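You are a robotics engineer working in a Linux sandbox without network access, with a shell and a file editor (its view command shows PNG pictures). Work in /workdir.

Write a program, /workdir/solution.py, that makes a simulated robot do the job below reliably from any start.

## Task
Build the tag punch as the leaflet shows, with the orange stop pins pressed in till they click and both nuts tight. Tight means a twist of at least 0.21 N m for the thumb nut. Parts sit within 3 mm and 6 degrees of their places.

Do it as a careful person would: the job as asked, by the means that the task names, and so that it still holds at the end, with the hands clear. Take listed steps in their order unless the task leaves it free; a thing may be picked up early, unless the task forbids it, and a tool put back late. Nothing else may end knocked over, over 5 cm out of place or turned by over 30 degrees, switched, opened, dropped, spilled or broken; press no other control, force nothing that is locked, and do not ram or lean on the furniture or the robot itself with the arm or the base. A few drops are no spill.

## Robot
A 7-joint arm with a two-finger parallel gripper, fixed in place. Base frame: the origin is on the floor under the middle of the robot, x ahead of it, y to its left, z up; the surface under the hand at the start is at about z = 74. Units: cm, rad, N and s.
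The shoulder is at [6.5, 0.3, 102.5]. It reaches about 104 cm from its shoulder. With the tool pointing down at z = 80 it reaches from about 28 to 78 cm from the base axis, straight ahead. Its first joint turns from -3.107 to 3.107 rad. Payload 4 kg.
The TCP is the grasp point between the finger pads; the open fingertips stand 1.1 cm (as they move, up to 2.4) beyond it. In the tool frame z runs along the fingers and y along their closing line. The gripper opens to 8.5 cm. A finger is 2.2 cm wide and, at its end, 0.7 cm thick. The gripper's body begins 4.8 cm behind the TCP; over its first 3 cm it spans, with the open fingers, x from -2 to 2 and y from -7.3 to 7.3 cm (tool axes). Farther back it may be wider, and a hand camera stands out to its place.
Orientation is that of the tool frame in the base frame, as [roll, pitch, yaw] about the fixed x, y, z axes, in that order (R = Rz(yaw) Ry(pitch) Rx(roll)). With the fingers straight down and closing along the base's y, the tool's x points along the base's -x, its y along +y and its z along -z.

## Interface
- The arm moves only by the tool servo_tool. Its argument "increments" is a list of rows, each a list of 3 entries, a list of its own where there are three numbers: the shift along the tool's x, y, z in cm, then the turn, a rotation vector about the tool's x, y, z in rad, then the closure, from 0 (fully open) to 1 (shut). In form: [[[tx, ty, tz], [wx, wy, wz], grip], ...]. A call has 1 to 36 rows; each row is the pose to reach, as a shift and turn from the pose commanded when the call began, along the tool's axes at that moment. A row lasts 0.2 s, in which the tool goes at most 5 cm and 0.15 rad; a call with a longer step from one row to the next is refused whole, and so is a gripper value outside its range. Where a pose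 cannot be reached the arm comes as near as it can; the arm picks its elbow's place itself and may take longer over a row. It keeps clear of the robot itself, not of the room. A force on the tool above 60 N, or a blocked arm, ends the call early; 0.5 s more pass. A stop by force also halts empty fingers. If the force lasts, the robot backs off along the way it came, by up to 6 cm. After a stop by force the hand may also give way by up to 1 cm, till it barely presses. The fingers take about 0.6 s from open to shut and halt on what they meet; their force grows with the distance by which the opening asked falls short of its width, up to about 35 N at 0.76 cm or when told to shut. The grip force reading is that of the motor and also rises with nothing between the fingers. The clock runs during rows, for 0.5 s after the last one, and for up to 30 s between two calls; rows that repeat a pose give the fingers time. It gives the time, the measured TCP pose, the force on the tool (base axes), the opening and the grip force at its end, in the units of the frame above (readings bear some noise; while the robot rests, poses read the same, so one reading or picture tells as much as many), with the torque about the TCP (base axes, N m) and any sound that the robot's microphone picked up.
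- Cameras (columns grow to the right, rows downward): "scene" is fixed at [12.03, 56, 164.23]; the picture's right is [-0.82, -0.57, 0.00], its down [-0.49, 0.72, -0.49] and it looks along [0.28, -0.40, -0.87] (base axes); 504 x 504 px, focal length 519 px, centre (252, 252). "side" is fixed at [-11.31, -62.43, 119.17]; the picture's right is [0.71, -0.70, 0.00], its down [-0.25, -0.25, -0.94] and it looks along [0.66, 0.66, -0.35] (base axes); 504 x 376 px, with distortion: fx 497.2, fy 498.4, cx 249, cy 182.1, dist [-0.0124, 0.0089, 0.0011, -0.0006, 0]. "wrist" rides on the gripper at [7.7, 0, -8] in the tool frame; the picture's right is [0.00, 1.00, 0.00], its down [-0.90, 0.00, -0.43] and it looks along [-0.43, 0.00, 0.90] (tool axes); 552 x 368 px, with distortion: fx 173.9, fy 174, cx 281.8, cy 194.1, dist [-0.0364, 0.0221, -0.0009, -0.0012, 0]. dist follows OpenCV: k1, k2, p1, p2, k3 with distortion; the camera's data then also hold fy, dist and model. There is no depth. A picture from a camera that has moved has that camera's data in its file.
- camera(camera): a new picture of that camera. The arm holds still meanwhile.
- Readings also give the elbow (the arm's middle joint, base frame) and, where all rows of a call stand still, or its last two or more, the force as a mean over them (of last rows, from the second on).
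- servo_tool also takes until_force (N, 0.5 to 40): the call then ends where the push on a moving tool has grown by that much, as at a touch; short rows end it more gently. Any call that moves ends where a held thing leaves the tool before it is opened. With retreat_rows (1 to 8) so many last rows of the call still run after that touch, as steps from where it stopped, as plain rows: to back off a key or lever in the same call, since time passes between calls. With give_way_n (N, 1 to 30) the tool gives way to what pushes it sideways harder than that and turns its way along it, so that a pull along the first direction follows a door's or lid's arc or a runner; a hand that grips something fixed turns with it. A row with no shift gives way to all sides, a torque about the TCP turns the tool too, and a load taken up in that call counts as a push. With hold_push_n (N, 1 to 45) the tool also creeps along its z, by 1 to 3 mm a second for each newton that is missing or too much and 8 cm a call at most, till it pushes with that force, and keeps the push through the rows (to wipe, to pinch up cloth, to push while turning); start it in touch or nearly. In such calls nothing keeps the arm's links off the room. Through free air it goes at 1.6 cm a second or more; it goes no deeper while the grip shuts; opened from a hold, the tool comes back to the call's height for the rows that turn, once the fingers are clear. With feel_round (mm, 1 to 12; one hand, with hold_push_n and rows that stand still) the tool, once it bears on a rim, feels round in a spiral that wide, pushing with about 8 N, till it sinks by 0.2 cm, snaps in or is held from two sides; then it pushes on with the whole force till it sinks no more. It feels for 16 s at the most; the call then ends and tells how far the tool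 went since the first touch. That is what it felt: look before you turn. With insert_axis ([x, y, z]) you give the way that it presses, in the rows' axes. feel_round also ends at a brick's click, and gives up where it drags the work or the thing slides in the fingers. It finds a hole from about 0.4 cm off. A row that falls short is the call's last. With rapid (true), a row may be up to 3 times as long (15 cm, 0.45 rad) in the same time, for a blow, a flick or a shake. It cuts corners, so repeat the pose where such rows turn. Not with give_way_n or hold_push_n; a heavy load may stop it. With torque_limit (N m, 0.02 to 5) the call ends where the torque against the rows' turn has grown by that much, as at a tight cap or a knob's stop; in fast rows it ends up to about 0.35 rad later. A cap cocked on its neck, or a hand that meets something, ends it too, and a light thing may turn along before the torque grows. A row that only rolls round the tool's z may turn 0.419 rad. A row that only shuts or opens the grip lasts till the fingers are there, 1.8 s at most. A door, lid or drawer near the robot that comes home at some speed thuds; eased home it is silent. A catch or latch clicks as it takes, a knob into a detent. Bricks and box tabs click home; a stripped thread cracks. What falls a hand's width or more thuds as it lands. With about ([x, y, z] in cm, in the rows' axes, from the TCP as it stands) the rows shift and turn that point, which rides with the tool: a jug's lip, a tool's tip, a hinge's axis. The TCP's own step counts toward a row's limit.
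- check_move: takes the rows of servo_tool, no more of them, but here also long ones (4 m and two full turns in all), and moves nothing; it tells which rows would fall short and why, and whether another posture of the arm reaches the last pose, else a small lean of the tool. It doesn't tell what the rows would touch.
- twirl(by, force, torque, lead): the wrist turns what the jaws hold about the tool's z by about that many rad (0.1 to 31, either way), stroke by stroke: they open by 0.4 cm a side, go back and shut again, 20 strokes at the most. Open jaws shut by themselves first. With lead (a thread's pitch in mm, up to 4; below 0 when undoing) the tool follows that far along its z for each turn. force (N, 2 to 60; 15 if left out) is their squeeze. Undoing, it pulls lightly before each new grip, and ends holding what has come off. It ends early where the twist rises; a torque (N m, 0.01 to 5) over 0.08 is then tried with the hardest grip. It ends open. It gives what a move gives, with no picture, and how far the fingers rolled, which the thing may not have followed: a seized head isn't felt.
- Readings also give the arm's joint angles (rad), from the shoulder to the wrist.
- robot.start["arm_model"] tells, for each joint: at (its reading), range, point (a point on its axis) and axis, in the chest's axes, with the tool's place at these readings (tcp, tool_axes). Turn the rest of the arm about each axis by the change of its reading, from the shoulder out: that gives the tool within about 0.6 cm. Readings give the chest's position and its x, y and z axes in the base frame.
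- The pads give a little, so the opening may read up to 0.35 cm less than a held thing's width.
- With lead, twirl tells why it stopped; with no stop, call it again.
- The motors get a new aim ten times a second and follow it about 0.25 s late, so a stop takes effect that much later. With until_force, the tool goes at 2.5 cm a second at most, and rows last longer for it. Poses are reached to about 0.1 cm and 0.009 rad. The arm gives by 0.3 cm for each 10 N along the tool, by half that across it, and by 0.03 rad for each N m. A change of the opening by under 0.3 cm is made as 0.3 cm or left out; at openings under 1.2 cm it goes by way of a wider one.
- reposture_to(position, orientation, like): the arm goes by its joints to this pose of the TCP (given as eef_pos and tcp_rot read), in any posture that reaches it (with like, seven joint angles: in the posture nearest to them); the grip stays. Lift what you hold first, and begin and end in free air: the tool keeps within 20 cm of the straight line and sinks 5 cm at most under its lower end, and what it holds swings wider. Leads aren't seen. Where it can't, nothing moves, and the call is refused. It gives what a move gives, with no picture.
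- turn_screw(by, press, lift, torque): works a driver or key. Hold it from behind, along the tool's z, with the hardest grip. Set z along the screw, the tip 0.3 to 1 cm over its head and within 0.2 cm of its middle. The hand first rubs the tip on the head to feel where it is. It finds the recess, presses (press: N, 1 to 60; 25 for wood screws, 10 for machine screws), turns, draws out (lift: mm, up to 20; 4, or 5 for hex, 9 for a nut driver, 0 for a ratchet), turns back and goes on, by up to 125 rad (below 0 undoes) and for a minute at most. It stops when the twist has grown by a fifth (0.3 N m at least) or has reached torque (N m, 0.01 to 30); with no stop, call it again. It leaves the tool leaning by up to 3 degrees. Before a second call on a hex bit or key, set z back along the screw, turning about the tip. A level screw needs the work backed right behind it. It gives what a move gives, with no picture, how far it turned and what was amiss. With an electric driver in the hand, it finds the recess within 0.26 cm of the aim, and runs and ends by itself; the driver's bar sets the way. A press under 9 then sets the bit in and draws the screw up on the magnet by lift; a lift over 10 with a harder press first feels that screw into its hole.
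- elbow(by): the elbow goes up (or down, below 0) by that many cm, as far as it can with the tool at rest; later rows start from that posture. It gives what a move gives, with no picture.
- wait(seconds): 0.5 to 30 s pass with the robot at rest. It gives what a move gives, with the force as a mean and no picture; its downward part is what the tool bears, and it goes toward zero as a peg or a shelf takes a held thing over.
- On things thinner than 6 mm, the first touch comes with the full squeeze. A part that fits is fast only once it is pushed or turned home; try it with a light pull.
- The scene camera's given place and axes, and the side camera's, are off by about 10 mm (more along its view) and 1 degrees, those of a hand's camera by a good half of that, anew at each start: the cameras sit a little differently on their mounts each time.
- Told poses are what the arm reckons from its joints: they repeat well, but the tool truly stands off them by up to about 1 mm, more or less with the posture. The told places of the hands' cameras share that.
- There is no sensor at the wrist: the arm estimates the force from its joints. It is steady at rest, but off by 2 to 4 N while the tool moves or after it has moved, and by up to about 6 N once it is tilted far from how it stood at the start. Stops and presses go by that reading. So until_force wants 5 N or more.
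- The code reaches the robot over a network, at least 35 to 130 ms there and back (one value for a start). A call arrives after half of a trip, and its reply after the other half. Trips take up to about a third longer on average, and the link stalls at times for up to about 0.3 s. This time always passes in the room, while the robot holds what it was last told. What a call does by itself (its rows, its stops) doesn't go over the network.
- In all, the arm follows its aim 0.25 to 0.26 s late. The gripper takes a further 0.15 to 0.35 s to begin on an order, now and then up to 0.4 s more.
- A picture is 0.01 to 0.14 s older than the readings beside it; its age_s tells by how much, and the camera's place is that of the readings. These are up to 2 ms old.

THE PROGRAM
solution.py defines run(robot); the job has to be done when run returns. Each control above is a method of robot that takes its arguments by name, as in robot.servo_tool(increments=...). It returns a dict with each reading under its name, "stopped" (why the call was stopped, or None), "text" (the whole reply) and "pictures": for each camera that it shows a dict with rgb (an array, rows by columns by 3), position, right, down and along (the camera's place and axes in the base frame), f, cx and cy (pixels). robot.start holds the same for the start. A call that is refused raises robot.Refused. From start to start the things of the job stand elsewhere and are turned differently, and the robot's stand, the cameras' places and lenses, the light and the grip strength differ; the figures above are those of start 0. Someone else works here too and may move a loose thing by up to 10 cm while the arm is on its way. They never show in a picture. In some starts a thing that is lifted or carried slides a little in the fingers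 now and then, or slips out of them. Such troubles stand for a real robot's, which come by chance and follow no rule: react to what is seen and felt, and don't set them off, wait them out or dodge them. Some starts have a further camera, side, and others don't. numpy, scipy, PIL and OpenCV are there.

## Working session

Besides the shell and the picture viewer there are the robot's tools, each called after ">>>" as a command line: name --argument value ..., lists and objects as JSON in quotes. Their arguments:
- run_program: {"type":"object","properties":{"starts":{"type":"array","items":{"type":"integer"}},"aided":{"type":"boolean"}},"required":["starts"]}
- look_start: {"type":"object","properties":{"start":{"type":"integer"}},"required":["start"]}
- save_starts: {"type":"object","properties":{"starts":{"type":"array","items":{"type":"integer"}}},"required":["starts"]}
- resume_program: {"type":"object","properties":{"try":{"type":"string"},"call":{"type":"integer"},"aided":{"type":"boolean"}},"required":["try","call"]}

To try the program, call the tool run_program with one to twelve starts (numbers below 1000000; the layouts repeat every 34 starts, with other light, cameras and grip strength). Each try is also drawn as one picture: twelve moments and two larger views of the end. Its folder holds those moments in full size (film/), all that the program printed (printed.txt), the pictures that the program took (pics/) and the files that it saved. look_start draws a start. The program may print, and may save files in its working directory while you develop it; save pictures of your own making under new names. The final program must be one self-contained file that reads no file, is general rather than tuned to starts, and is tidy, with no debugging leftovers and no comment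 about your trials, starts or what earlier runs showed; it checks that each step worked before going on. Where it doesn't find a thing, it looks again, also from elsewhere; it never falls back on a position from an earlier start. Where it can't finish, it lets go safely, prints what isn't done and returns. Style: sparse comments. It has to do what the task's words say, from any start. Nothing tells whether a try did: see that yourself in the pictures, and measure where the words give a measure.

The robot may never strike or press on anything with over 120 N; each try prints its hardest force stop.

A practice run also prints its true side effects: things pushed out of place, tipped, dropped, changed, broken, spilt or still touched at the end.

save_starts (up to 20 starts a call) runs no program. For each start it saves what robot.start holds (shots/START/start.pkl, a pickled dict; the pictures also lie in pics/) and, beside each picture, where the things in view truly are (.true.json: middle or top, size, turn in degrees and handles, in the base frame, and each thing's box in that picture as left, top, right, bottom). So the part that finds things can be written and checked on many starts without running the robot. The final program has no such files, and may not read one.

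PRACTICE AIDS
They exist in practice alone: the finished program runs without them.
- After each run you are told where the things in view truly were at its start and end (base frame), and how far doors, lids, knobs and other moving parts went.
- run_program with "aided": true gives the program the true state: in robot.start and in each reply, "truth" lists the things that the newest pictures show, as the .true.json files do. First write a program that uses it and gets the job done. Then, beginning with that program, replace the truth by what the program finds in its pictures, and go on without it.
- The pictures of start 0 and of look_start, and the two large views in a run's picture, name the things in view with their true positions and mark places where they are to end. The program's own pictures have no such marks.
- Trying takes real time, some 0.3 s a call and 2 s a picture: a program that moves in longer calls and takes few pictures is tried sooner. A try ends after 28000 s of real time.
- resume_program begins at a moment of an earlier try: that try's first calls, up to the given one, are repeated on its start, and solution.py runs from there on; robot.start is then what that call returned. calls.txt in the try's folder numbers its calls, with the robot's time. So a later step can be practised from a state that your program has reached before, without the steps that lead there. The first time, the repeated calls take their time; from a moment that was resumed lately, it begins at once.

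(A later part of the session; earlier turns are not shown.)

```bash
cd /workdir && cat src/45_bench.py src/50_room.py src/55_grips.py
```

```text
# ---------------------------------------------------------------- what stands on the table

FIXED = 1e-3
WIDE = (8, 6, 4, 3, 2, 1.5, 1.5)


def solids_of(things):
    return [solid for thing in things for solid in thing.solids]


def settle(kind, pose, views, others):
    """Fits a part that rests near this pose. A plate may lie aslant."""
    if kind.round:
        return fit(kind, pose, views, [0.3, 0.3, 0.01, FIXED, FIXED, FIXED], others, (2, 1.5, 1.5))
    best = fit(kind, pose, views, [0.5, 0.5, 0.05, FIXED, FIXED, 0.04], others, WIDE[2:])
    if kind.stand and 0.2 < best[1] < (0.75 if kind.plain else 0.97):
        for roll, pitch in [(roll, pitch) for roll in (0, -0.3, 0.3) for pitch in (0, -0.09, 0.09)]:
            guess = level((*best[0].p[:2], TABLE + 0.6), best[0].yaw) * Pose(R=turn([roll, pitch, 0]))
            tried = fit(kind, guess, views, [0.5, 0.5, 0.6, 0.2, 0.06, 0.04], others, WIDE[1:])
            if tried[1] > best[1] + 0.02:
                best = tried
            if best[1] > 0.97:
                break
    return best


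def fit_leaflet(guesses, views):
    best = guesses[0], 0.0
    for guess in guesses:
        best = max(best, fit(LEAFLET, guess, views, [1, 0.5, 0.5, 0.02, FIXED, 0.03], (), WIDE), key=lambda entry: entry[1])
        if best[1] > 0.75:
            break
    note("leaflet %.2f" % best[1], best[0].p.round(1), round(best[0].yaw, 2))  #D
    return Thing(LEAFLET, best[0])


def attitudes(kind, yaw):
    """The ways in which a part may have come to rest."""
    if not kind.round:
        return [turn(yaw * UP) @ turn([roll, pitch, 0])
                for roll in (0, -0.3, 0.3, -0.6, 0.6) for pitch in (0, -0.1, 0.1, -0.2, 0.2)]
    rings = ((0, 1), (0.45, 6), (1.0, 8), (1.5, 10)) if kind.reversible else ((0, 1), (0.3, 5), (1.45, 16), (1.9, 8), (np.pi, 1))
    return [turn(2 * np.pi * k / count * UP) @ turn([0, tilt, 0]) for tilt, count in rings for k in range(count)]


def tumble(kind, guesses, views, others):
    """Fits a part freely from each of these guesses; gives the best pose, and how well it is borne out."""
    slack = [0.5, 0.5, 0.5] + ([0.4, 0.4, FIXED] if kind.round else [0.2, 0.08, 0.05])

    def tried(pose, reaches):
        pose, support = fit(kind, pose, views, slack, others, reaches, kind.centre)
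        sunk = TABLE - min(solid.placed(pose).skin(0.5)[:, 2].min() for solid in kind.solids)
        return pose, support * min(1.0, 0.4 + likeness(kind, pose, views, others)) - max(sunk - 0.15, 0)

    first = sorted((tried(pose, (5, 3) if kind.round else WIDE[:4]) for pose in guesses), key=lambda entry: -entry[1])
    pose, support = max((tried(pose, (3, 2, 1.5, 1.5)) for pose, _ in first[:5]), key=lambda entry: entry[1])
    if kind.reversible and pose.R[2, 2] < 0:
        pose = pose * kind.flip
    if not kind.round:
        return pose, support
    # Where it fits nearly as well, the part is taken to stand upright, or to lie on the bare table.
    x, y, z = middle = pose.at(kind.centre)
    axis = pose.R[:, 2]
    if axis[2] > 0.95:
        on_table = z - kind.centre[2] < TABLE + 0.25
        plain = Pose((x, y, TABLE) if on_table else middle - kind.centre)
        slack = [0.3, 0.3, FIXED if on_table else 0.2, FIXED, FIXED, FIXED]
    elif abs(axis[2]) < 0.35 and z < TABLE + kind.width / 2 + 0.4:
        plain = kind.lying(np.arctan2(axis[1], axis[0])).moved((x, y, TABLE))
        slack = [FIXED, 0.3, 0.3, 0.1, FIXED, FIXED]
    else:
        return pose, support
    plain, plain_support = tried(plain, (3, 2, 1.5, 1.5))
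    return (plain, max(support, plain_support)) if plain_support > support - 0.08 or axis[2] > 0.998 else (pose, support)


def in_the_open(punch, views):
    """Whether the table shows on both sides of a lying punch's shank."""
    shank, across = punch.at(np.outer(np.arange(0.5, 3.5, 0.5), UP)), 0.7 * unit(np.cross(punch.R[:, 2], UP))
    return all(np.mean([view.sample(view.project(side)[None], view.colours["green"]) for view in views]) > 0.6
               for side in (shank + across, shank - across))


class Bench:
    def __init__(self):
        self.base = self.leaflet = self.outline = None
        self.loose, self.fitted, self.clutter, self.bare = [], [], np.zeros((0, 3)), []

    def stack(self, base=None):
        return [Thing(part.kind, (base or self.base.pose) * part.pose) for part in self.fitted]

    def things(self, but=None):
        return [thing for thing in [self.base, self.leaflet, *self.stack(), *self.loose] if thing is not but]

    def screens(self, near, but=None):
        """The solids that may hide a part at this place."""
        return solids_of(thing for thing in self.things(but) if apart(thing.middle, near) < 22)

    def obstacles(self, but=None):
        """What the hand has to keep clear of; not the part that it is to take, nor the rack right under that."""
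        floor = lowest(but.kind.solids, but.pose) + 0.2 if but else TABLE
        return Obstacles(self.things(but), self.clutter[self.clutter[:, 2] > floor] + 0.2 * UP)

    def lay_out(self, views):
        """Finds the table top, the leaflet and the base; at first the base also serves to calibrate the camera."""
        plan = Plan(views, (35, 10), 85, 0.5)
        self.outline, leaflets = plan.table(), plan.leaflets()
        plan = Plan(views, (35, 10), 85, 0.5, Thing(LEAFLET, leaflets[0]).solids)
        guesses = [level(pose.at(BASE.centre * (1, 1, 0)), pose.yaw + flip) * Pose(BASE.centre * (-1, -1, 0))
                   for _, pose in plan.peaks(BASE, Pose(), plan.mask(self.outline), 5) for flip in (0, np.pi)]
        if self.base:
            guesses = [self.base.pose] + [pose for pose in guesses if apart(pose.p, self.base.pose.p) < 16
                                          and angle_between(pose, self.base.pose) < np.pi / 2]
        camera = views[0].camera
        mount, found = camera.mount, []
        for guess in guesses:
            camera.mount = mount
            found.append((*fit(BASE, guess, views, [0.5, 0.5, 0.01, FIXED, FIXED, 0.03], solids_of(self.stack(guess)),
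                               WIDE, calibrate=not self.base), camera.mount))
        pose, support, camera.mount = max(found, key=lambda entry: entry[1])
        note("base", [round(entry[1], 2) for entry in found], pose.p, round(pose.yaw, 3))  #D
        if support < (0.5 if self.base else 0.65):
            camera.mount = mount
            raise Setback("the base is not to be seen")
        self.base = Thing(BASE, level((*pose.p[:2], TABLE), pose.yaw))
        self.leaflet = fit_leaflet(leaflets, views)

    def take_stock(self, views, kinds):
        """Finds these loose parts where they stand as laid out, the large ones first, and what else lies about."""
        self.loose, self.outline = [], Plan(views, (35, 10), 85, 0.5).table()
        self.leaflet = fit_leaflet([self.leaflet.pose], views)
        coarse, fine = (Plan(views, self.base.pose.p, 64, step, self.leaflet.solids) for step in (0.4, 0.25))
        self.bare = coarse.bare_places(self.outline)
        kinds = [BLOCK, STAND] + kinds
        for kind in sorted(dict.fromkeys(kinds), key=lambda kind: kind.round):
            plan, count = fine if kind.round else coarse, kinds.count(kind)
            covered = [thing for thing in [self.base, *self.loose] if thing.kind is not HOLDERS.get(kind)]
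            allowed = plan.mask(self.outline) & ~plan.under(covered, 0.3)
            found = []
            for match, pose in plan.peaks(kind, Pose(kind.stand * UP), allowed, count + (7 if kind.round else 1 if kind.stand else 3)):
                if match > 0.25:
                    pose, support = settle(kind, pose, views, self.screens(pose.p))
                    found.append((support + 0.4 * match, support, pose))
            found.sort(key=lambda entry: -entry[0])
            note("  ", kind.name, *["%.2f/%.2f" % (entry[1], (entry[0] - entry[1]) / 0.4) for entry in found[:count + 1]], end=";")  #D
            self.loose += [Thing(kind, pose) for _, support, pose in found[:count] if support > 0.55]
        self.clutter = np.zeros((0, 3))
        for colour, height in (("wood", 1.2), ("red", 2.4), ("blue", 2.4)):
            shown = (coarse.layer(colour, height)[0] > 0.5) & coarse.mask(self.outline) & ~coarse.under(self.things(), 0.5)
            shown = cv2.morphologyEx(shown.astype(np.uint8), cv2.MORPH_OPEN, np.ones((2, 2))) > 0
            self.clutter = np.vstack([self.clutter, coarse.cells[shown] + height * UP])
        note("clutter", len(self.clutter))  #D

    def patches(self, kind, views, near, span, step, count):
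        """Maps what lies about near, without the known things of a part's colour, and finds patches like that part."""
        alike = [thing for thing in self.things() if thing.kind.colour in (kind.colour, "white")
                 or (thing.kind is BASE and kind.colour == "grey")]
        studs = [stud.placed(self.base.pose) for stud in STUDS if kind.colour == "grey"]
        covers = solids_of(thing for thing in self.stack() if thing.kind.colour != kind.colour)
        plan = Plan(views, near, span, step, solids_of(alike) + studs, covers)
        x, y, _ = np.moveaxis(level(self.leaflet.pose.p, self.leaflet.pose.yaw).local(plan.cells), -1, 0)
        easel = (np.abs(x) < 22.5) & (y > 0)
        return plan.patches(kind, plan.mask(self.outline) & ~easel, plan.under([self.base], 0.5), count)

    def leads(self, kind, views, near):
        """Places where a missing part may lie, the likeliest first."""
        patches = self.patches(kind, views, near, *((48, 0.25, 20) if kind.round else (60, 0.5, 2)))
        found = [(score, pose.at(kind.centre)) for score, pose in patches]
        found.sort(key=lambda entry: apart(entry[1], near) / 80 - entry[0])
        note("leads", *["%.2f%s" % (score, place.round(1)) for score, place in found[:6]])  #D
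        return [place for _, place in found]

    def borne(self, thing):
        """Whether a part in this pose would rest on something, and not lie within anything."""
        skin = np.vstack([solid.skin(0.4) for solid in thing.solids])
        others = self.screens(thing.middle)
        blocks = [solid for solid in others if not (solid.round and thing.kind.holes and solid.half[0] < 0.65)]
        gap = min([skin[:, 2].min() - TABLE] + [solid.distance(skin).min() for solid in others])
        on_clutter = skin[:, 2].min() < TABLE + 2.9 and thing.solids[0].distance(self.clutter).min(initial=9) < 1.5
        return (gap < 0.35 or on_clutter) and all(solid.distance(thing.middle) > 0 for solid in blocks)

    def make_out(self, kind, views, place):
        """Looks for a part near place, in whatever attitude, and takes it into stock; tells whether it is there."""
        others, found = self.screens(place), []
        for score, patch in self.patches(kind, views, place, *((8, 0.15, 3) if kind.round else (22, 0.4, 1))):
            middle = patch.at(kind.centre)
            guesses = [Pose(middle, axes) * Pose(-kind.centre) for axes in attitudes(kind, patch.yaw)]
            if patch.tilt > 1:
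                guesses = [patch * Pose(shift * UP) for shift in (0, -0.5, 0.5, -1, 1)]
            pose, support = tumble(kind, guesses, views, others)
            thing = Thing(kind, pose, tuple(views))
            note("   made out %.2f" % score, middle.round(1), "-> %.2f" % support, thing.middle.round(2), pose.R[:, 2].round(2), self.borne(thing))  #D
            shown = sum(len(view.edges(kind, pose, others)[0]) for view in views)
            if shown > 40 and support > (0.36 if thing.faint and in_the_open(pose, views) else 0.6) and self.borne(thing):
                found.append((support, thing))
        if found:
            thing = max(found, key=lambda entry: entry[0])[1]
            for view in views: snap(view, kind, thing.pose, others)  #D
            self.loose.append(thing)
            self.clutter = self.clutter[thing.solids[0].distance(self.clutter) > 0.5]
        return bool(found)

    def sighted(self, seat, views, z):
        """The height at which a part is seen at its seat, where it should stand at z; None if it is not there."""
        kind, base = seat.kind, self.base.pose
        others = solids_of(thing for thing in [self.base, *self.stack()] if thing.kind is not NUT)
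        slack = [0.02, 0.02, 0.3, FIXED, FIXED if kind.round else 0.03, 0.003]
        found = fit(kind, base * seat.pose(z), views, slack, others)
        if found[1] < 0.8:
            tried = [fit(kind, base * seat.pose(guess), views, slack, others)
                     for guess in np.arange(z - 0.8, seat.gates[0] + 0.5, 0.4)]
            found = max([found] + tried, key=lambda entry: entry[1] - 0.12 * (entry is not found))
        pose, support = found
        shade = likeness(kind, pose, views, others)
        note("seen[%.2f %.2f %s]" % (support, shade, (base.local(pose.p) - (seat.x, seat.y, z)).round(2)), end=" ")  #D
        snap(views[0], kind, pose, others)  #D
        return base.local(pose.p)[2] if support > max(0.35, 0.68 - 0.5 * shade) and pose.tilt < 0.03 else None

    def filled(self, seat, views):
        """Whether a part is seen in this seat. A pin counts even if it still has to be pressed home."""
        proud = 0.3 * (seat.kind is PIN)
        z = self.sighted(seat, views, seat.z + proud)
        return z is not None and abs(z - seat.z - proud) < 0.27 + proud

    def refit(self, thing, views):
        """Corrects a loose part's pose by close pictures."""
        kind, others, pose = thing.kind, self.screens(thing.middle, thing), thing.pose
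        slack = [0.3, 0.3, 0.005, FIXED, FIXED, FIXED if kind.round else 0.03]
        if thing.fallen:
            slack[2] = 0.3
        elif kind is HEAD_PLATE or (not kind.round and (pose.tilt > 0.02 or thing.views)):
            slack[2:5] = 0.2, 0.1, 0.03
        if not thing.fallen:
            pose = align(kind, pose, views, (0.5, 0.5, 0), others)
        pose, support = fit(kind, pose, views + list(thing.views if thing.fallen else ()), slack, others, pivot=kind.centre)
        note("[%.2f %s]" % (support, (pose.p - thing.pose.p).round(2)), end=" ")  #D
        snap(views[-1], kind, pose, others)  #D
        newest = views[-1:] if len(views[-1].edges(kind, pose, others)[0]) > 20 else views
        support = fit(kind, pose, newest, [0.05, 0.05] + [FIXED] * 4, others, (1.5,))[1]
        # In the hand's shadow a dark part shows hardly any edges, and a shiny one loses its colour.
        if support < (0.25 if thing.faint else 0.42) and likeness(kind, pose, newest, others) < 0.6:
            raise Setback(f"the {kind.name} is not where it was seen")
        thing.pose = pose

    def refit_base(self, views, load=(), calibrate=False):
        """Corrects the base's pose. One picture may show little of it, so a large shift has to fit much better."""
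        others = [Solid(solid.frame, solid.half + 0.2, solid.round)
                  for solid in self.screens(self.base.middle, self.base) + list(load)]
        loose = [0.2, 0.2, 0.003, 1e-4, 1e-4, 0.02]
        slack = loose if len(views) > 1 else [0.05, 0.05, 0.003, 1e-4, 1e-4, 0.002]
        pose, support = fit(BASE, self.base.pose, views, slack, others, calibrate=calibrate)
        if support < 0.6:
            shifted = fit(BASE, self.base.pose, views, loose, others, WIDE[1:])
            if shifted[1] > max(support + 0.2, 0.7):
                pose, support = shifted
        note("base[%.2f %s %.3f]" % (support, self.base.pose.local(pose.p)[:2].round(2), wrap(pose.yaw - self.base.pose.yaw)), end=" ")  #D
        if support < 0.45:
            raise Setback("the base is not where it was seen")
        self.base.pose = pose


# ---------------------------------------------------------------- keeping clear

class Obstacles:
    """What the hand has to keep clear of, as a cloud of points."""

    def __init__(self, things, clutter):
        solids = [(solid, {LEAFLET: 1.2, STAND: 0.25}.get(thing.kind, 0.6)) for thing in things for solid in thing.solids]
        solids += [(stud.placed(thing.pose), 0.6) for thing in things if thing.kind is BASE for stud in STUDS]
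        self.points = np.vstack([clutter] + [solid.skin(spacing) for solid, spacing in solids])

    def room(self, hand, opening, load=()):
        """The least gap around the hand. The fingertips may come close to what lies under them."""
        fingers = [solid.placed(Pose((0, 0, -0.4))) for solid in finger_solids(opening)[1:]]
        body = finger_solids(opening)[:1] + HAND_BODY
        local = hand.local(self.points)
        local = local[(np.abs(local[:, :2]) < 14).all(1) & (local[:, 2] < 10) & (local[:, 2] > -38)]
        least = 3.0
        for solids, spare in ((fingers, 0.0), (body, 0.2), (load, 0.0)):
            for solid in solids:
                least = min(least, lowest([solid], hand) - TABLE + 0.6 - 6 * spare,
                            solid.distance(local).min(initial=9) - spare)
        return least

    def least_room(self, hands, opening, load=(), enough=0.0):
        least = 3.0
        for hand in hands:
            least = min(least, self.room(hand, opening, load))
            if least < enough:
                break
        return least


# ---------------------------------------------------------------- choosing how to hold a part

AMPLE, SCANT = 0.55, 0.15
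CAMERA = (7.7, 0, -8)


@dataclass
class Grip:
    hold: Pose  # the part, in the hand's frame
    twin: Pose  # a turn that leaves the part looking the same
    opening: float

    def hand(self, pose):
        return pose * self.twin * self.hold.inverse()


def hold_at(kind, lean, tips):
    axes = hand_axes(0, lean)
    return Pose(tips - finger_reach(kind.width) * axes[:, 2], axes).inverse()


def seating_holds(kind):
    """For each lean, the holds that leave the part's foot free, with their costs."""
    for lean in (0, 0.1, -0.1, 0.2, -0.2, 0.3, -0.3, 0.4, 0.5, 0.6, 0.7, 0.8):
        # A leaning hand is shifted so that the lower corners of its fingertips take the part.
        aside = 0.8 * np.sign(lean) if kind is WASHER else np.clip(1.8 * lean, -0.5, 0.5)
        tips = np.array([aside, 0, kind.grip + 1.1 * abs(np.sin(lean))])
        shifts = [(x, 0, z) for x in ((0,) if kind.round else (0, 1.5, -1.5, 3, -3, 4.5, -4.5))
                  for z in ((0, 0.2) if kind is WASHER else (0,) if kind.round else (0, 0.3))]
        yield [(5 * abs(lean) + 0.4 * abs(x) + 3 * z, hold_at(kind, lean, tips + (x, y, z))) for x, y, z in shifts]


def righting_holds(kind):
    """For each lean, the holds in which the pads cover enough of a round part, with their costs."""
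    length = 2 * kind.body.half[2]
    axis = kind.centre + np.outer(np.linspace(-0.48, 0.48, 13), length * UP)
    for lean in np.arange(-15, 16) * np.pi / 20:
        axes, holds = hand_axes(0, lean), []
        for across in (0, -0.4, 0.4, -0.8, 0.8):
            for deep in (-0.2, 0, 0.15, 0.3, 0.45, 0.7):
                hold = hold_at(kind, lean, kind.centre + axes @ (across, 0, deep))
                x, _, z = hold.at(axis).T
                covered = np.mean((np.abs(x) < 1.05) & (z < finger_reach(kind.width) - 0.03))
                if covered * length > min(0.55, 0.7 * length):
                    holds.append((lean ** 2 + 2.5 * (1 - covered) + 0.5 * abs(across) - deep, hold))
        yield holds


def spins_of(kind):
    return np.arange(0, 2 * np.pi, np.pi / 12 if kind.round else np.pi)


def best_of(options, room_of):
    """The cheapest option with ample room, or else the one with the most."""
    best, most = None, SCANT
    for _, option in sorted(options, key=lambda entry: entry[0]):
        room = room_of(option, most)
        if room >= AMPLE:
            return option
        if room > most + 0.03:
            best, most = option, room
    return best


def above_table(hand, opening):
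    """The fingertips may just graze the table."""
    return lowest(finger_solids(opening)[1:3] + finger_solids(opening)[5:7], hand) > TABLE - 0.08


class Planner:
    def __init__(self, arm, bench):
        self.arm, self.bench = arm, bench
        self.shunned = []  # poses that the hand failed to get to

    def awkward(self, hand, target=None, screens=()):
        blind = target is not None and hidden(np.array([target]), hand.at(CAMERA), screens, 0.6)[0]
        failed = sum(ramp(apart(hand.p, pose.p), 6, 0) * ramp(angle_between(hand, pose), 0.6, 0) for pose in self.shunned)
        return 0.12 * self.arm.twist(hand) ** 2 + 1.5 * blind + 4 * failed

    def way_in(self, seat, hold, opening):
        """The turn about the seat's axis that lets the hand bring a part down to it, or None."""
        base, obstacles = self.bench.base.pose, self.bench.obstacles()
        posts = self.bench.base.solids[1:] if seat.gates[0] < POST_TOP else []
        heights = np.arange(seat.z + seat.drop, STUD_TOP + 2, 1.0)
        options = []
        for spin in spins_of(seat.kind):
            hands = [base * seat.pose(z, spin) * hold.inverse() for z in heights]
            if self.arm.reaches(hands[0]) and self.arm.reaches(hands[0].raised(seat.gates[0] + 1 - heights[0])):
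                cost = self.awkward(hands[0].raised(2), (base * seat.pose(seat.gates[0])).p, posts)
                options.append((cost + 0.3 * abs(np.cos(spin)), (spin, hands)))
        best = best_of(options, lambda option, least: obstacles.least_room(option[1], opening, enough=least))
        return best and best[0]

    def way_down(self, kind, hold, near, lying=False):
        """The pose in which a part held like this can be set down on a bare place, or None."""
        arm, rest = self.arm, Pose()
        if lying:
            about = np.pi * (hold.R[0, 2] < 0)
            rest = kind.lying(about) * level((0, 0, 0), about)
        if not above_table(Pose(TABLE * UP) * rest * hold.inverse(), kind.width):
            return None
        obstacles, options = self.bench.obstacles(), []
        for place, room in self.bench.bare:
            azimuth, radius = arm.polar(place)
            room = min([room] + [thing.solids[0].distance(place) for thing in self.bench.loose if apart(thing.middle, place) < 22])
            if 36 < radius < 66 and room > (4 if kind.round else 8):
                options.append((0.03 * apart(place, near) + 0.05 * abs(radius - 50) - 0.5 * min(room, 11), place, azimuth))
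        poses = [(cost, level(place, azimuth + twist) * rest) for cost, place, azimuth
                 in sorted(options, key=lambda entry: entry[0])[:14] for twist in (0, -0.7, 0.7, -1.4, 1.4)]

        def room_of(pose, least):
            hands = [(pose * hold.inverse()).raised(by) for by in (0, 4, 12)]
            load = [solid.placed(hold) for solid in kind.solids]
            return obstacles.least_room(hands, kind.width + 1.2, load, least) if all(map(arm.reaches, hands)) else -1

        return best_of([(cost + self.awkward(pose * hold.inverse()), pose) for cost, pose in poses], room_of)

    def grip(self, thing, holds, serves):
        """A grip that takes the part where it lies, with one of these holds that serves what follows; or None."""
        kind, obstacles = thing.kind, self.bench.obstacles(thing)
        screens = self.bench.screens(thing.middle, thing)
        twins = [level((0, 0, 0), spin) for spin in spins_of(kind)]
        if thing.fallen:
            up = thing.pose.R[2]
            twins = [level((0, 0, 0), np.arctan2(up[1], up[0])) * twin for twin in twins]
            twins += [twin * kind.flip for twin in twins if kind.reversible]
        options, serving = [], {}
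        for group in filter(None, holds):
            for twin in twins:
                axes = (thing.pose * twin * group[0][1].inverse()).R
                if axes[2, 2] > -0.35 or abs(axes[2, 1]) > (0.3 if kind.round else 0.7):
                    continue
                for cost, hold in group:
                    hand = Grip(hold, twin, 0).hand(thing.pose)
                    if self.arm.reaches(hand) and self.arm.reaches(hand.raised(4)):
                        cost += self.awkward(hand, thing.middle, screens) + thing.fallen * (hand.tilt ** 2 + 6 * abs(axes[2, 1]))
                        options += [(cost + extra, Grip(hold, twin, kind.width + 2 * gap))
                                    for gap, extra in ((0.7, 0), (0.35, 0.6))]

        def room_of(grip, least):
            hand = grip.hand(thing.pose)
            if serving.get(grip.hold) is False or not (above_table(hand, grip.opening) and above_table(hand, kind.width)):
                return -1
            room = obstacles.least_room(self.arm.shaft(hand, TABLE + 18), grip.opening, enough=least)
            if room > least:
                room = min(room, obstacles.room(hand, kind.width) + 0.25)
            if room > least and grip.hold not in serving:
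                serving[grip.hold] = serves(grip.hold) is not None
            return room if serving.get(grip.hold, True) else -1

        return best_of(options, room_of)

    def to_seat(self, thing, seat):
        return self.grip(thing, seating_holds(thing.kind), lambda hold: self.way_in(seat, hold, thing.kind.width + 0.8))

    def to_table(self, thing, lying):
        kind = thing.kind
        holds = righting_holds(kind) if kind.round else seating_holds(kind)
        return self.grip(thing, holds, lambda hold: self.way_down(kind, hold, thing.middle, lying))
```

```bash
cd /workdir && cat src/60_job.py
```

```text
# ---------------------------------------------------------------- the job

class Job:
    def __init__(self, robot):
        self.robot = robot
        self.arm = Arm(robot)
        self.camera = Camera(robot, self.arm)
        self.bench = Bench()
        self.planner = Planner(self.arm, self.bench)
        self.todo = list(SEATS)
        self.held = None
        self.doubt = None  # the kind of part that was last not where it should be, and where that was
        self.rolled = {}  # how far each nut has been turned
        self.views = []  # the last survey's pictures, till a part is taken
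        self.surveys = 0

    # ---- getting about

    def load(self, hand=Pose()):
        return [solid.placed(hand) for solid in self.held.solids] if self.held else []

    def safe_height(self, hand):
        """The height of the TCP at which fingers and load pass over the studs."""
        return TABLE + STUD_TOP + 1.5 + hand.p[2] - lowest(self.load() + finger_solids(0), hand)

    def travel(self, goal):
        arm, obstacles = self.arm, self.bench.obstacles()
        for extra in (0, 5, 10, 15, 20):
            up, down = (arm.shaft(pose, self.safe_height(pose) + extra) for pose in (arm.aim, goal))
            arc = arm.arc(up[-1], down[-1])
            if obstacles.least_room(arc, arm.opening, self.load(), 1.0) >= 1.0:
                break
        arrived = arm.run(up + up[-1:] + arc + down[::-1])
        self.check_hold()
        if not arrived:
            raise Setback("the arm stopped on its way", goal)

    def shift_to(self, goal):
        """Goes straight to a pose close by, or else over the top."""
        arm = self.arm
        hands = between(arm.aim, goal, 1.0)
        if (len(hands) < 13 and abs(arm.twist(goal) - arm.joints[6]) < 2
                and self.bench.obstacles().least_room(hands, arm.opening, enough=AMPLE) >= AMPLE):
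            arm.move(goal)
        else:
            self.travel(goal)

    def rise(self, z):
        self.arm.run(self.arm.shaft(self.arm.aim, z))

    def straighten(self):
        """Takes the arm back to its elbow-up posture if it has strayed from it."""
        arm = self.arm
        if arm.joints[1] > -0.1 and abs(arm.joints[2]) < 0.8 and abs(arm.joints[4]) < 2.2:
            return
        note("unwind", arm.joints)  #D
        self.rise(110)
        azimuth = arm.polar(arm.aim.p)[0]
        for azimuth, radius in ((azimuth, 42), (azimuth, 50), (0.3, 42), (0.3, 50)):
            try:
                return arm.unwind(Pose(arm.point(azimuth, radius, 110), hand_axes(azimuth)))
            except self.robot.Refused:
                continue

    # ---- looking about

    def survey(self):
        """Sweeps the table with the hand camera, each time from somewhat other places; gives close pictures of the base."""
        arm = self.arm
        self.rise(108)
        self.straighten()
        azimuths = np.radians([-45, -12, 21, 54, 87]) + (0, 0.2, -0.15)[self.surveys % 3]
        if arm.polar(arm.aim.p)[0] > 0.4:
            azimuths = azimuths[::-1]
        self.surveys += 1
        self.views = []
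        for radius, lean, sweep in ((42, 0, azimuths), (56, 0.45, azimuths[::-1])):
            for azimuth in sweep:
                arm.run(arm.arc(arm.aim, Pose(arm.point(azimuth, radius, 108), hand_axes(azimuth, lean))))
                self.views.append(self.camera.look())
        first = self.bench.base is None
        self.bench.lay_out(self.views)
        # Close pictures of the base from several sides also settle how the camera sits on the hand.
        close = self.look_round(self.bench.base.middle, 16.5)
        self.bench.refit_base(self.views + close, calibrate=first)
        note("mount", self.camera.mount.p, turn_of(self.camera.mount.R))  #D
        return close

    def look_round(self, place, height):
        """Pictures of a place from four sides."""
        arm, obstacles, views = self.arm, self.bench.obstacles(), []
        for twist in np.copysign(1, arm.joints[6]) * np.array([2.2, 0.75, -0.75, -2.2]):
            heading = arm.polar(place)[0] + twist
            hands = [arm.drawn_in(Pose((*place[:2], TABLE + z), hand_axes(heading)).moved(-2 * flat(heading)))
                     for z in (height, 16.5, 24)]
            hand = next((hand for hand in hands if arm.reaches(hand) and obstacles.room(hand, arm.opening) > 1.5), None)
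            if hand:
                self.shift_to(hand)
                views.append(self.camera.look())
        return views

    def round_up(self, kind):
        """Searches for the parts of a kind if one has gone astray or none is known."""
        bench, near = self.bench, self.bench.base.middle
        wanted = sum(seat.kind is kind for seat in self.todo)

        def known():
            return [thing for thing in bench.loose if thing.kind is kind]

        places = []
        if self.doubt and self.doubt[0] is kind:
            near = self.doubt[1]
            places = sorted((thing.middle for thing in known()), key=lambda place: apart(place, near)) + [near]
            bench.loose = [thing for thing in bench.loose if thing.kind is not kind]
        self.doubt = None
        if not known() and not self.views:
            self.recover()
        if known():
            return
        self.arm.jaws(8.5)
        visited = []
        for place in places + bench.leads(kind, self.views, near):
            if len(known()) < wanted and len(visited) < 8 and all(apart(place, other) > 4 for other in visited):
                visited.append(place)
                note("\n  search at", place.round(1), "#%d" % len(_tape))  #D
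                views = self.look_round(place, 9)
                while len(views) > 1 and len(known()) < wanted and bench.make_out(kind, views, place):
                    pass
        if not known():
            self.doubt = kind, near
            raise Setback(f"a {kind.name} is nowhere to be seen")

    # ---- taking a part

    def fetch(self, seat):
        """Takes a part for this seat. One that has fallen over or lies awkwardly is first set down elsewhere."""
        kind, planner = seat.kind, self.planner
        self.round_up(kind)
        for _ in range(4):
            self.straighten()
            things = sorted((thing for thing in self.bench.loose if thing.kind is kind),
                            key=lambda thing: apart(thing.middle, self.bench.base.middle))
            for thing in things:
                grip = planner.to_seat(thing, seat)
                if grip:
                    return self.take(thing, grip)
            for thing in things:
                grip = planner.to_table(thing, False) or (thing.fallen and planner.to_table(thing, True))
                if grip:
                    self.take(thing, grip)
                    self.set_down()
                    break
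            else:
                break
        self.doubt = kind, things[0].middle
        raise Setback(f"no {kind.name} lies where the fingers can take it")

    def take(self, thing, grip):
        arm, kind = self.arm, thing.kind
        self.doubt = kind, thing.middle
        note("at", thing.pose.p.round(1), "lean %.1f/%.1f along %.1f gap %.2f twist %.1f" % (grip.hand(thing.pose).tilt, np.arcsin(grip.hold.R[0, 2]), grip.hold.inverse().at((0, 0, finger_reach(kind.width)))[0], (grip.opening - kind.width) / 2, arm.twist(grip.hand(thing.pose))), end=" ")  #D
        arm.jaws(grip.opening)
        self.travel(arm.drawn_in(grip.hand(thing.pose).raised(9)))
        views = [self.camera.look()]
        self.bench.refit(thing, views)
        closing = grip.hand(thing.pose).R[:, 1]
        off = (1.2 + (kind.width if thing.fallen else kind.height - kind.grip)) * unit(UP - closing * closing[2])
        arm.move(grip.hand(thing.pose).moved(off), step=1.5)
        views.append(self.camera.look())
        self.bench.refit(thing, views)
        grasp = grip.hand(thing.pose)
        arm.move(grasp.moved(off))
        if not arm.ease(grasp):
            if np.linalg.norm(arm.pose.p - grasp.p) > 0.3:
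                raise Setback(f"the fingers met something on the way to the {kind.name}", grasp)
            arm.line(arm.aim.raised(0.1))
        self.bench.refit(thing, views + [self.camera.look()] * 2)
        arm.jaws(kind.width - kind.squeeze)
        if not -0.6 < arm.opening - kind.width < 0.25:
            arm.jaws(grip.opening)
            raise Setback(f"the fingers did not get the {kind.name}", grasp)
        x, _, z = arm.pose.local(thing.middle)
        self.held = Thing(kind, Pose((x, 0, z), grip.hold.R) * Pose(-kind.centre))
        self.bench.loose.remove(thing)
        self.doubt, self.views = None, []
        note("open", arm.opening, "held", (self.held.pose.p - grip.hold.p).round(2))  #D
        arm.line(arm.aim.raised(4), step=0.6)
        self.check_hold()

    def check_hold(self):
        arm = self.arm
        if not self.held:
            return
        if arm.reply["stopped"]:
            arm.read(self.robot.wait(seconds=1))
        if arm.opening < self.held.kind.width - 0.75 or arm.reply["gripper_force"] < 3:
            kind, self.held = self.held.kind, None
            self.doubt = kind, arm.pose.p
            raise Setback(f"the {kind.name} slipped out of the fingers")

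    def measure_hold(self, view):
        """Corrects the held part's pose in the hand; it may have slid or swung between the pads."""
        kind, before = self.held.kind, self.held.pose
        others, expected = self.bench.screens(view.hand.p), view.hand * before
        pose, support = fit(kind, expected, [view], [0.15, 0.15, 0.005, 0.02, 0.02, 0.02], others, pivot=kind.centre)
        slack = [0.04, 0.1, 0.3, 0.02, 0.1, 0.02]
        slid = max((fit(kind, guess, [view], slack, others, reaches, kind.centre) for guess, reaches in
                    ((align(kind, expected, [view], (0, 0, 0.9), others), (2, 1.5, 1.5)), (expected, WIDE))),
                   key=lambda entry: entry[1])
        note("hold[%.2f %s %s | %.2f %s %.2f]" % (support, expected.local(pose.p).round(2), turn_of(expected.R.T @ pose.R).round(3), slid[1], expected.local(slid[0].p).round(2), turn_of(expected.R.T @ slid[0].R)[1]), end=" ")  #D
        if slid[1] > max(support + 0.2, 0.6):
            pose = slid[0]
            note("SLID", end=" ")  #D
        elif kind.round and not (kind is PUNCH and angle_between(pose, expected) > 0.03):
            pose = Pose(pose.p, expected.R)
        self.held.pose = view.hand.inverse() * pose
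        snap(view, kind, view.hand * self.held.pose, others)  #D

    def set_down(self):
        """Sets the held part down on a bare place, upright if the hold allows."""
        arm, kind = self.arm, self.held.kind
        pose = (self.planner.way_down(kind, self.held.pose, arm.pose.p)
                or self.planner.way_down(kind, self.held.pose, arm.pose.p, lying=True))
        if pose is None:
            raise Setback(f"there is no place to set the {kind.name} down")
        note("\n  set down at", pose.p.round(1), "tilt %.1f twist %.1f" % (pose.tilt, arm.twist(pose * self.held.pose.inverse())), end=" ")  #D
        self.travel((pose * self.held.pose.inverse()).raised(4))
        if pose.tilt < 0.1:
            self.measure_hold(self.camera.look())
        hand = pose * self.held.pose.inverse()
        arm.move(hand.raised(1.2), step=1)
        self.lower_and_open(hand.p[2] - 1)
        self.bench.loose.append(Thing(kind, pose))

    def lower_and_open(self, floor):
        arm = self.arm
        idle = arm.force[2]
        arm.ease(arm.aim.raised(min(floor + 1.4 - arm.aim.p[2], -0.1)))
        while arm.force[2] - idle < 4.5 and arm.aim.p[2] > floor:
            if not arm.line(arm.aim.raised(-0.15), touching=True):
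                break
        note("down %.2f F%s" % (arm.pose.p[2] - floor - 1, arm.force.round()))  #D
        self.check_hold()
        self.release()

    def release(self):
        arm = self.arm
        arm.relax()
        arm.jaws(self.held.kind.width + 0.8)
        self.held = None
        arm.move(arm.aim.raised(2.5), step=0.8)

    # ---- fitting it

    def place(self, seat):
        arm, bench, kind = self.arm, self.bench, seat.kind
        arm.clicked = False
        spin = self.planner.way_in(seat, self.held.pose, kind.width + 0.8)
        if spin is None:
            raise Setback(f"there is no room to bring the {kind.name} in")

        def hand(z):
            return bench.base.pose * seat.pose(z, spin) * self.held.pose.inverse()

        note("  spin %.2f twist %.1f" % (spin, arm.twist(hand(0))), end=" ")  #D
        over = seat.gates[0] + 3.5 if seat.gates[0] == BASE_TOP else STUD_TOP + 1.5
        ready = hand(over)
        if seat.gates[0] > BASE_TOP:
            obstacles, side = bench.obstacles(), bench.base.pose.R[:, 1]
            sides = sorted((side, -side), key=lambda way: way @ ready.R[:, 0])
            ready = next((pose for pose in (ready.moved(7 * way) for way in sides)
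                          if arm.reaches(pose) and obstacles.room(pose, arm.opening, self.load()) > 1.0), ready)
        self.travel(arm.drawn_in(ready))
        view = self.camera.look()
        self.measure_hold(view)
        bench.refit_base([view], self.load(view.hand))
        arm.move(arm.drawn_in(hand(over)))
        arm.move(hand(seat.gates[0] + 0.6), step=1.2, rest=1)
        if seat.gates[0] == BASE_TOP:
            view = self.camera.look()
            bench.refit_base([view], self.load(view.hand))
        stops = [gate + 0.3 for gate in seat.gates[1:]] + [seat.z + seat.drop]
        for gate, stop in zip(seat.gates, stops):
            self.thread(seat, hand, gate, stop)
        self.release()
        if not bench.filled(seat, [self.camera.look()]):
            self.doubt = kind, arm.pose.p
            raise Setback(f"the {kind.name} is not seen in its seat")

    def thread(self, seat, hand, gate, stop):
        """Pecks about till the held part passes the height gate, then lowers it to stop."""
        arm, kind = self.arm, seat.kind

        def depth():
            return gate - self.bench.base.pose.local((arm.pose * self.held.pose).p)[2]

        for k in range(12):
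            offset = 0.6 * seat.catch * np.sqrt(k) * flat(2.4 * k)
            arm.line(hand(gate + 0.3).moved(offset), step=0.3, rest=1)
            arm.line(hand(gate - 0.3).moved(offset), step=0.15, touching=True)
            if kind is PIN:
                arm.press(hand(gate).p + offset, min(24, 0.6 * arm.reply["gripper_force"]), hand(stop).p[2])
            self.check_hold()
            note("(%.1f %.1f %.1f F%.0f)" % (*(10 * (hand(gate) * self.held.pose).local((arm.pose * self.held.pose).p)), arm.force[2]), end="")  #D
            if kind is PIN:
                if arm.clicked or depth() > 0.22:
                    return
            elif depth() > 0.13:
                arrived = arm.ease(hand(stop).moved(offset), limit=10, step=0.3 if gate - stop < 1.5 else 0.5)
                note("->%.2f F%s" % (gate - depth(), arm.force.round()), end=" ")  #D
                if arrived or (depth() > 0.6 and gate == seat.gates[-1] and kind is not BUTTON):
                    return
                if depth() > 0.6:
                    break
            arm.line(hand(gate + 0.3).moved(offset), step=0.3, touching=True)
        raise Setback(f"the {kind.name} did not go in")

    def over_seat(self, seat, z, opening):
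        """The upright hand with its fingertips at the height z over a seat."""
        hold = Pose((z - seat.z - seat.drop + finger_reach(opening)) * UP, hand_axes(0)).inverse()
        spin = self.planner.way_in(seat, hold, opening + 0.8)
        if spin is None:
            raise Setback(f"there is no room over the {seat.kind.name}")
        return self.bench.base.pose * seat.pose(seat.z + seat.drop, spin) * hold.inverse()

    def finish(self, seat):
        """Books a part that is seen in its seat; a pin that has not clicked yet is pressed home first."""
        if seat.kind is PIN and not self.arm.clicked:
            self.press_home(seat)
        self.doubt, self.arm.clicked = None, False
        self.todo.remove(seat)
        self.bench.fitted.append(Thing(seat.kind, seat.pose(seat.z)))

    def press_home(self, seat):
        """Presses a pin with the shut fingertips till it clicks."""
        arm = self.arm
        home = self.over_seat(seat, seat.z + PIN.height, 0)
        arm.move(arm.aim.raised(1))
        arm.jaws(0)
        self.shift_to(home.raised(1.5))
        for _ in range(3):
            arm.move(home.raised(0.8), step=0.4, rest=1)
            arm.press(home.p, 46, home.p[2] - 0.3)
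            done = arm.clicked or arm.pose.p[2] < home.p[2] + 0.12
            arm.line(home.raised(2), step=0.5)
            if done:
                return
        raise Setback("the stop pin did not click")

    # ---- the nuts

    def turn_nut(self, seat):
        """Gives a nut up to two turns; tells whether it was tight already."""
        arm, rolled = self.arm, self.rolled.get(seat, 0.0)
        self.straighten()
        arm.jaws(NUT.width + 1.0)
        z = max(NUT_TIGHT, seat.z - rolled * LEAD / (2 * np.pi))
        self.shift_to(self.over_seat(seat, z + NUT.grip, NUT.width).raised(2.5))
        view = self.camera.look()
        self.bench.refit_base([view])
        seen = self.bench.sighted(seat, [view], z)
        grasp = self.over_seat(seat, z + NUT.grip, NUT.width)
        arm.move(grasp.raised(2.5), rest=1)
        if not arm.ease(grasp):
            raise Setback("the fingers met something on the way to the thumb nut", grasp)
        turned, tight = arm.twirl(12)
        self.rolled[seat] = rolled + turned
        note("twirl(%.1f z%.2f %s)" % (rolled + turned, arm.pose.p[2] - grasp.p[2] + z, arm.reply["stopped"]), np.round(arm.joints, 1))  #D
        if tight and rolled + turned < 22 and seen and seen > NUT_TIGHT + 0.3:
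            self.rolled[seat] = max(0.0, rolled + turned - arm.twirl(-4)[0])
            tight = False
        arm.jaws(NUT.width + 1.0)
        arm.move(arm.aim.raised(3.5), step=0.8)
        return tight and turned < 1.5

    def tighten(self):
        """Turns the nuts by turns, so that the head plate stays level, till neither gives any more."""
        firm = 0
        for seat in SEATS[-2:] * 9:
            firm = firm + 1 if self.turn_nut(seat) else 0
            if firm == 2:
                return
        raise Setback("the thumb nuts do not come tight")

    # ---- keeping on

    def withdraw(self):
        """Lifts the hand clear. A part that sticks on the way is left where it is."""
        arm = self.arm
        arm.aim = arm.pose
        top = self.safe_height(arm.pose)
        if self.held and apart(arm.pose.p, self.bench.base.middle) < 12 and arm.pose.p[2] < top - 1:
            if not arm.ease(arm.aim.raised(top - 1 - arm.aim.p[2]), limit=12) and arm.pose.p[2] < top - 2:
                self.doubt = self.held.kind, arm.pose.p
                self.release()
        self.rise(top)
        self.check_hold()

    def recover(self):
        """Gets the hand clear and finds everything anew. A part that got away may have dropped into its seat."""
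        self.withdraw()
        if self.held:
            self.set_down()
        close, self.arm.clicked = self.survey(), False
        if self.doubt:
            for seat in [seat for seat in self.todo if seat.kind is self.doubt[0]]:
                if self.bench.filled(seat, close):
                    self.finish(seat)
        self.bench.take_stock(self.views, [seat.kind for seat in self.todo])

    def build(self):
        """Fits the parts in order and tightens the nuts; gives what is not done."""
        troubled, failures = True, 0
        while failures < 8:
            try:
                if troubled:
                    note("\nrecover t%.0f #%d" % (self.arm.reply["t"], len(_tape)), end=" ")  #D
                    self.recover()
                    troubled = False
                note("\n%s t%.0f #%d" % (self.todo[0].kind.name if self.todo else "tighten", self.arm.reply["t"], len(_tape)), end=" ")  #D
                if not self.todo:
                    self.tighten()
                    return []
                seat = self.todo[0]
                self.fetch(seat)
                self.place(seat)
                self.finish(seat)
                failures, self.planner.shunned = 0, []
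            except (Setback, self.robot.Refused) as setback:
                print(f"Setback: {setback}.")
                note("\n  SETBACK #%d" % len(_tape), setback, extra(self.arm.reply))  #D
                troubled, failures = True, failures + (1 if self.todo else 3)
                self.planner.shunned += filter(None, [getattr(setback, "hand", None)])
        return [seat.kind.name for seat in self.todo] + ["tightening the nuts"]

    def leave(self):
        try:
            if self.held:
                self.lower_and_open(TABLE)
        except Setback as setback:
            print(f"Setback: {setback}.")
        self.rise(104)


def run(robot):
    job = Job(robot)
    undone = job.build()
    job.leave()
    print("Not done: " + ", ".join(undone) if undone else "The tag punch is built.")
```

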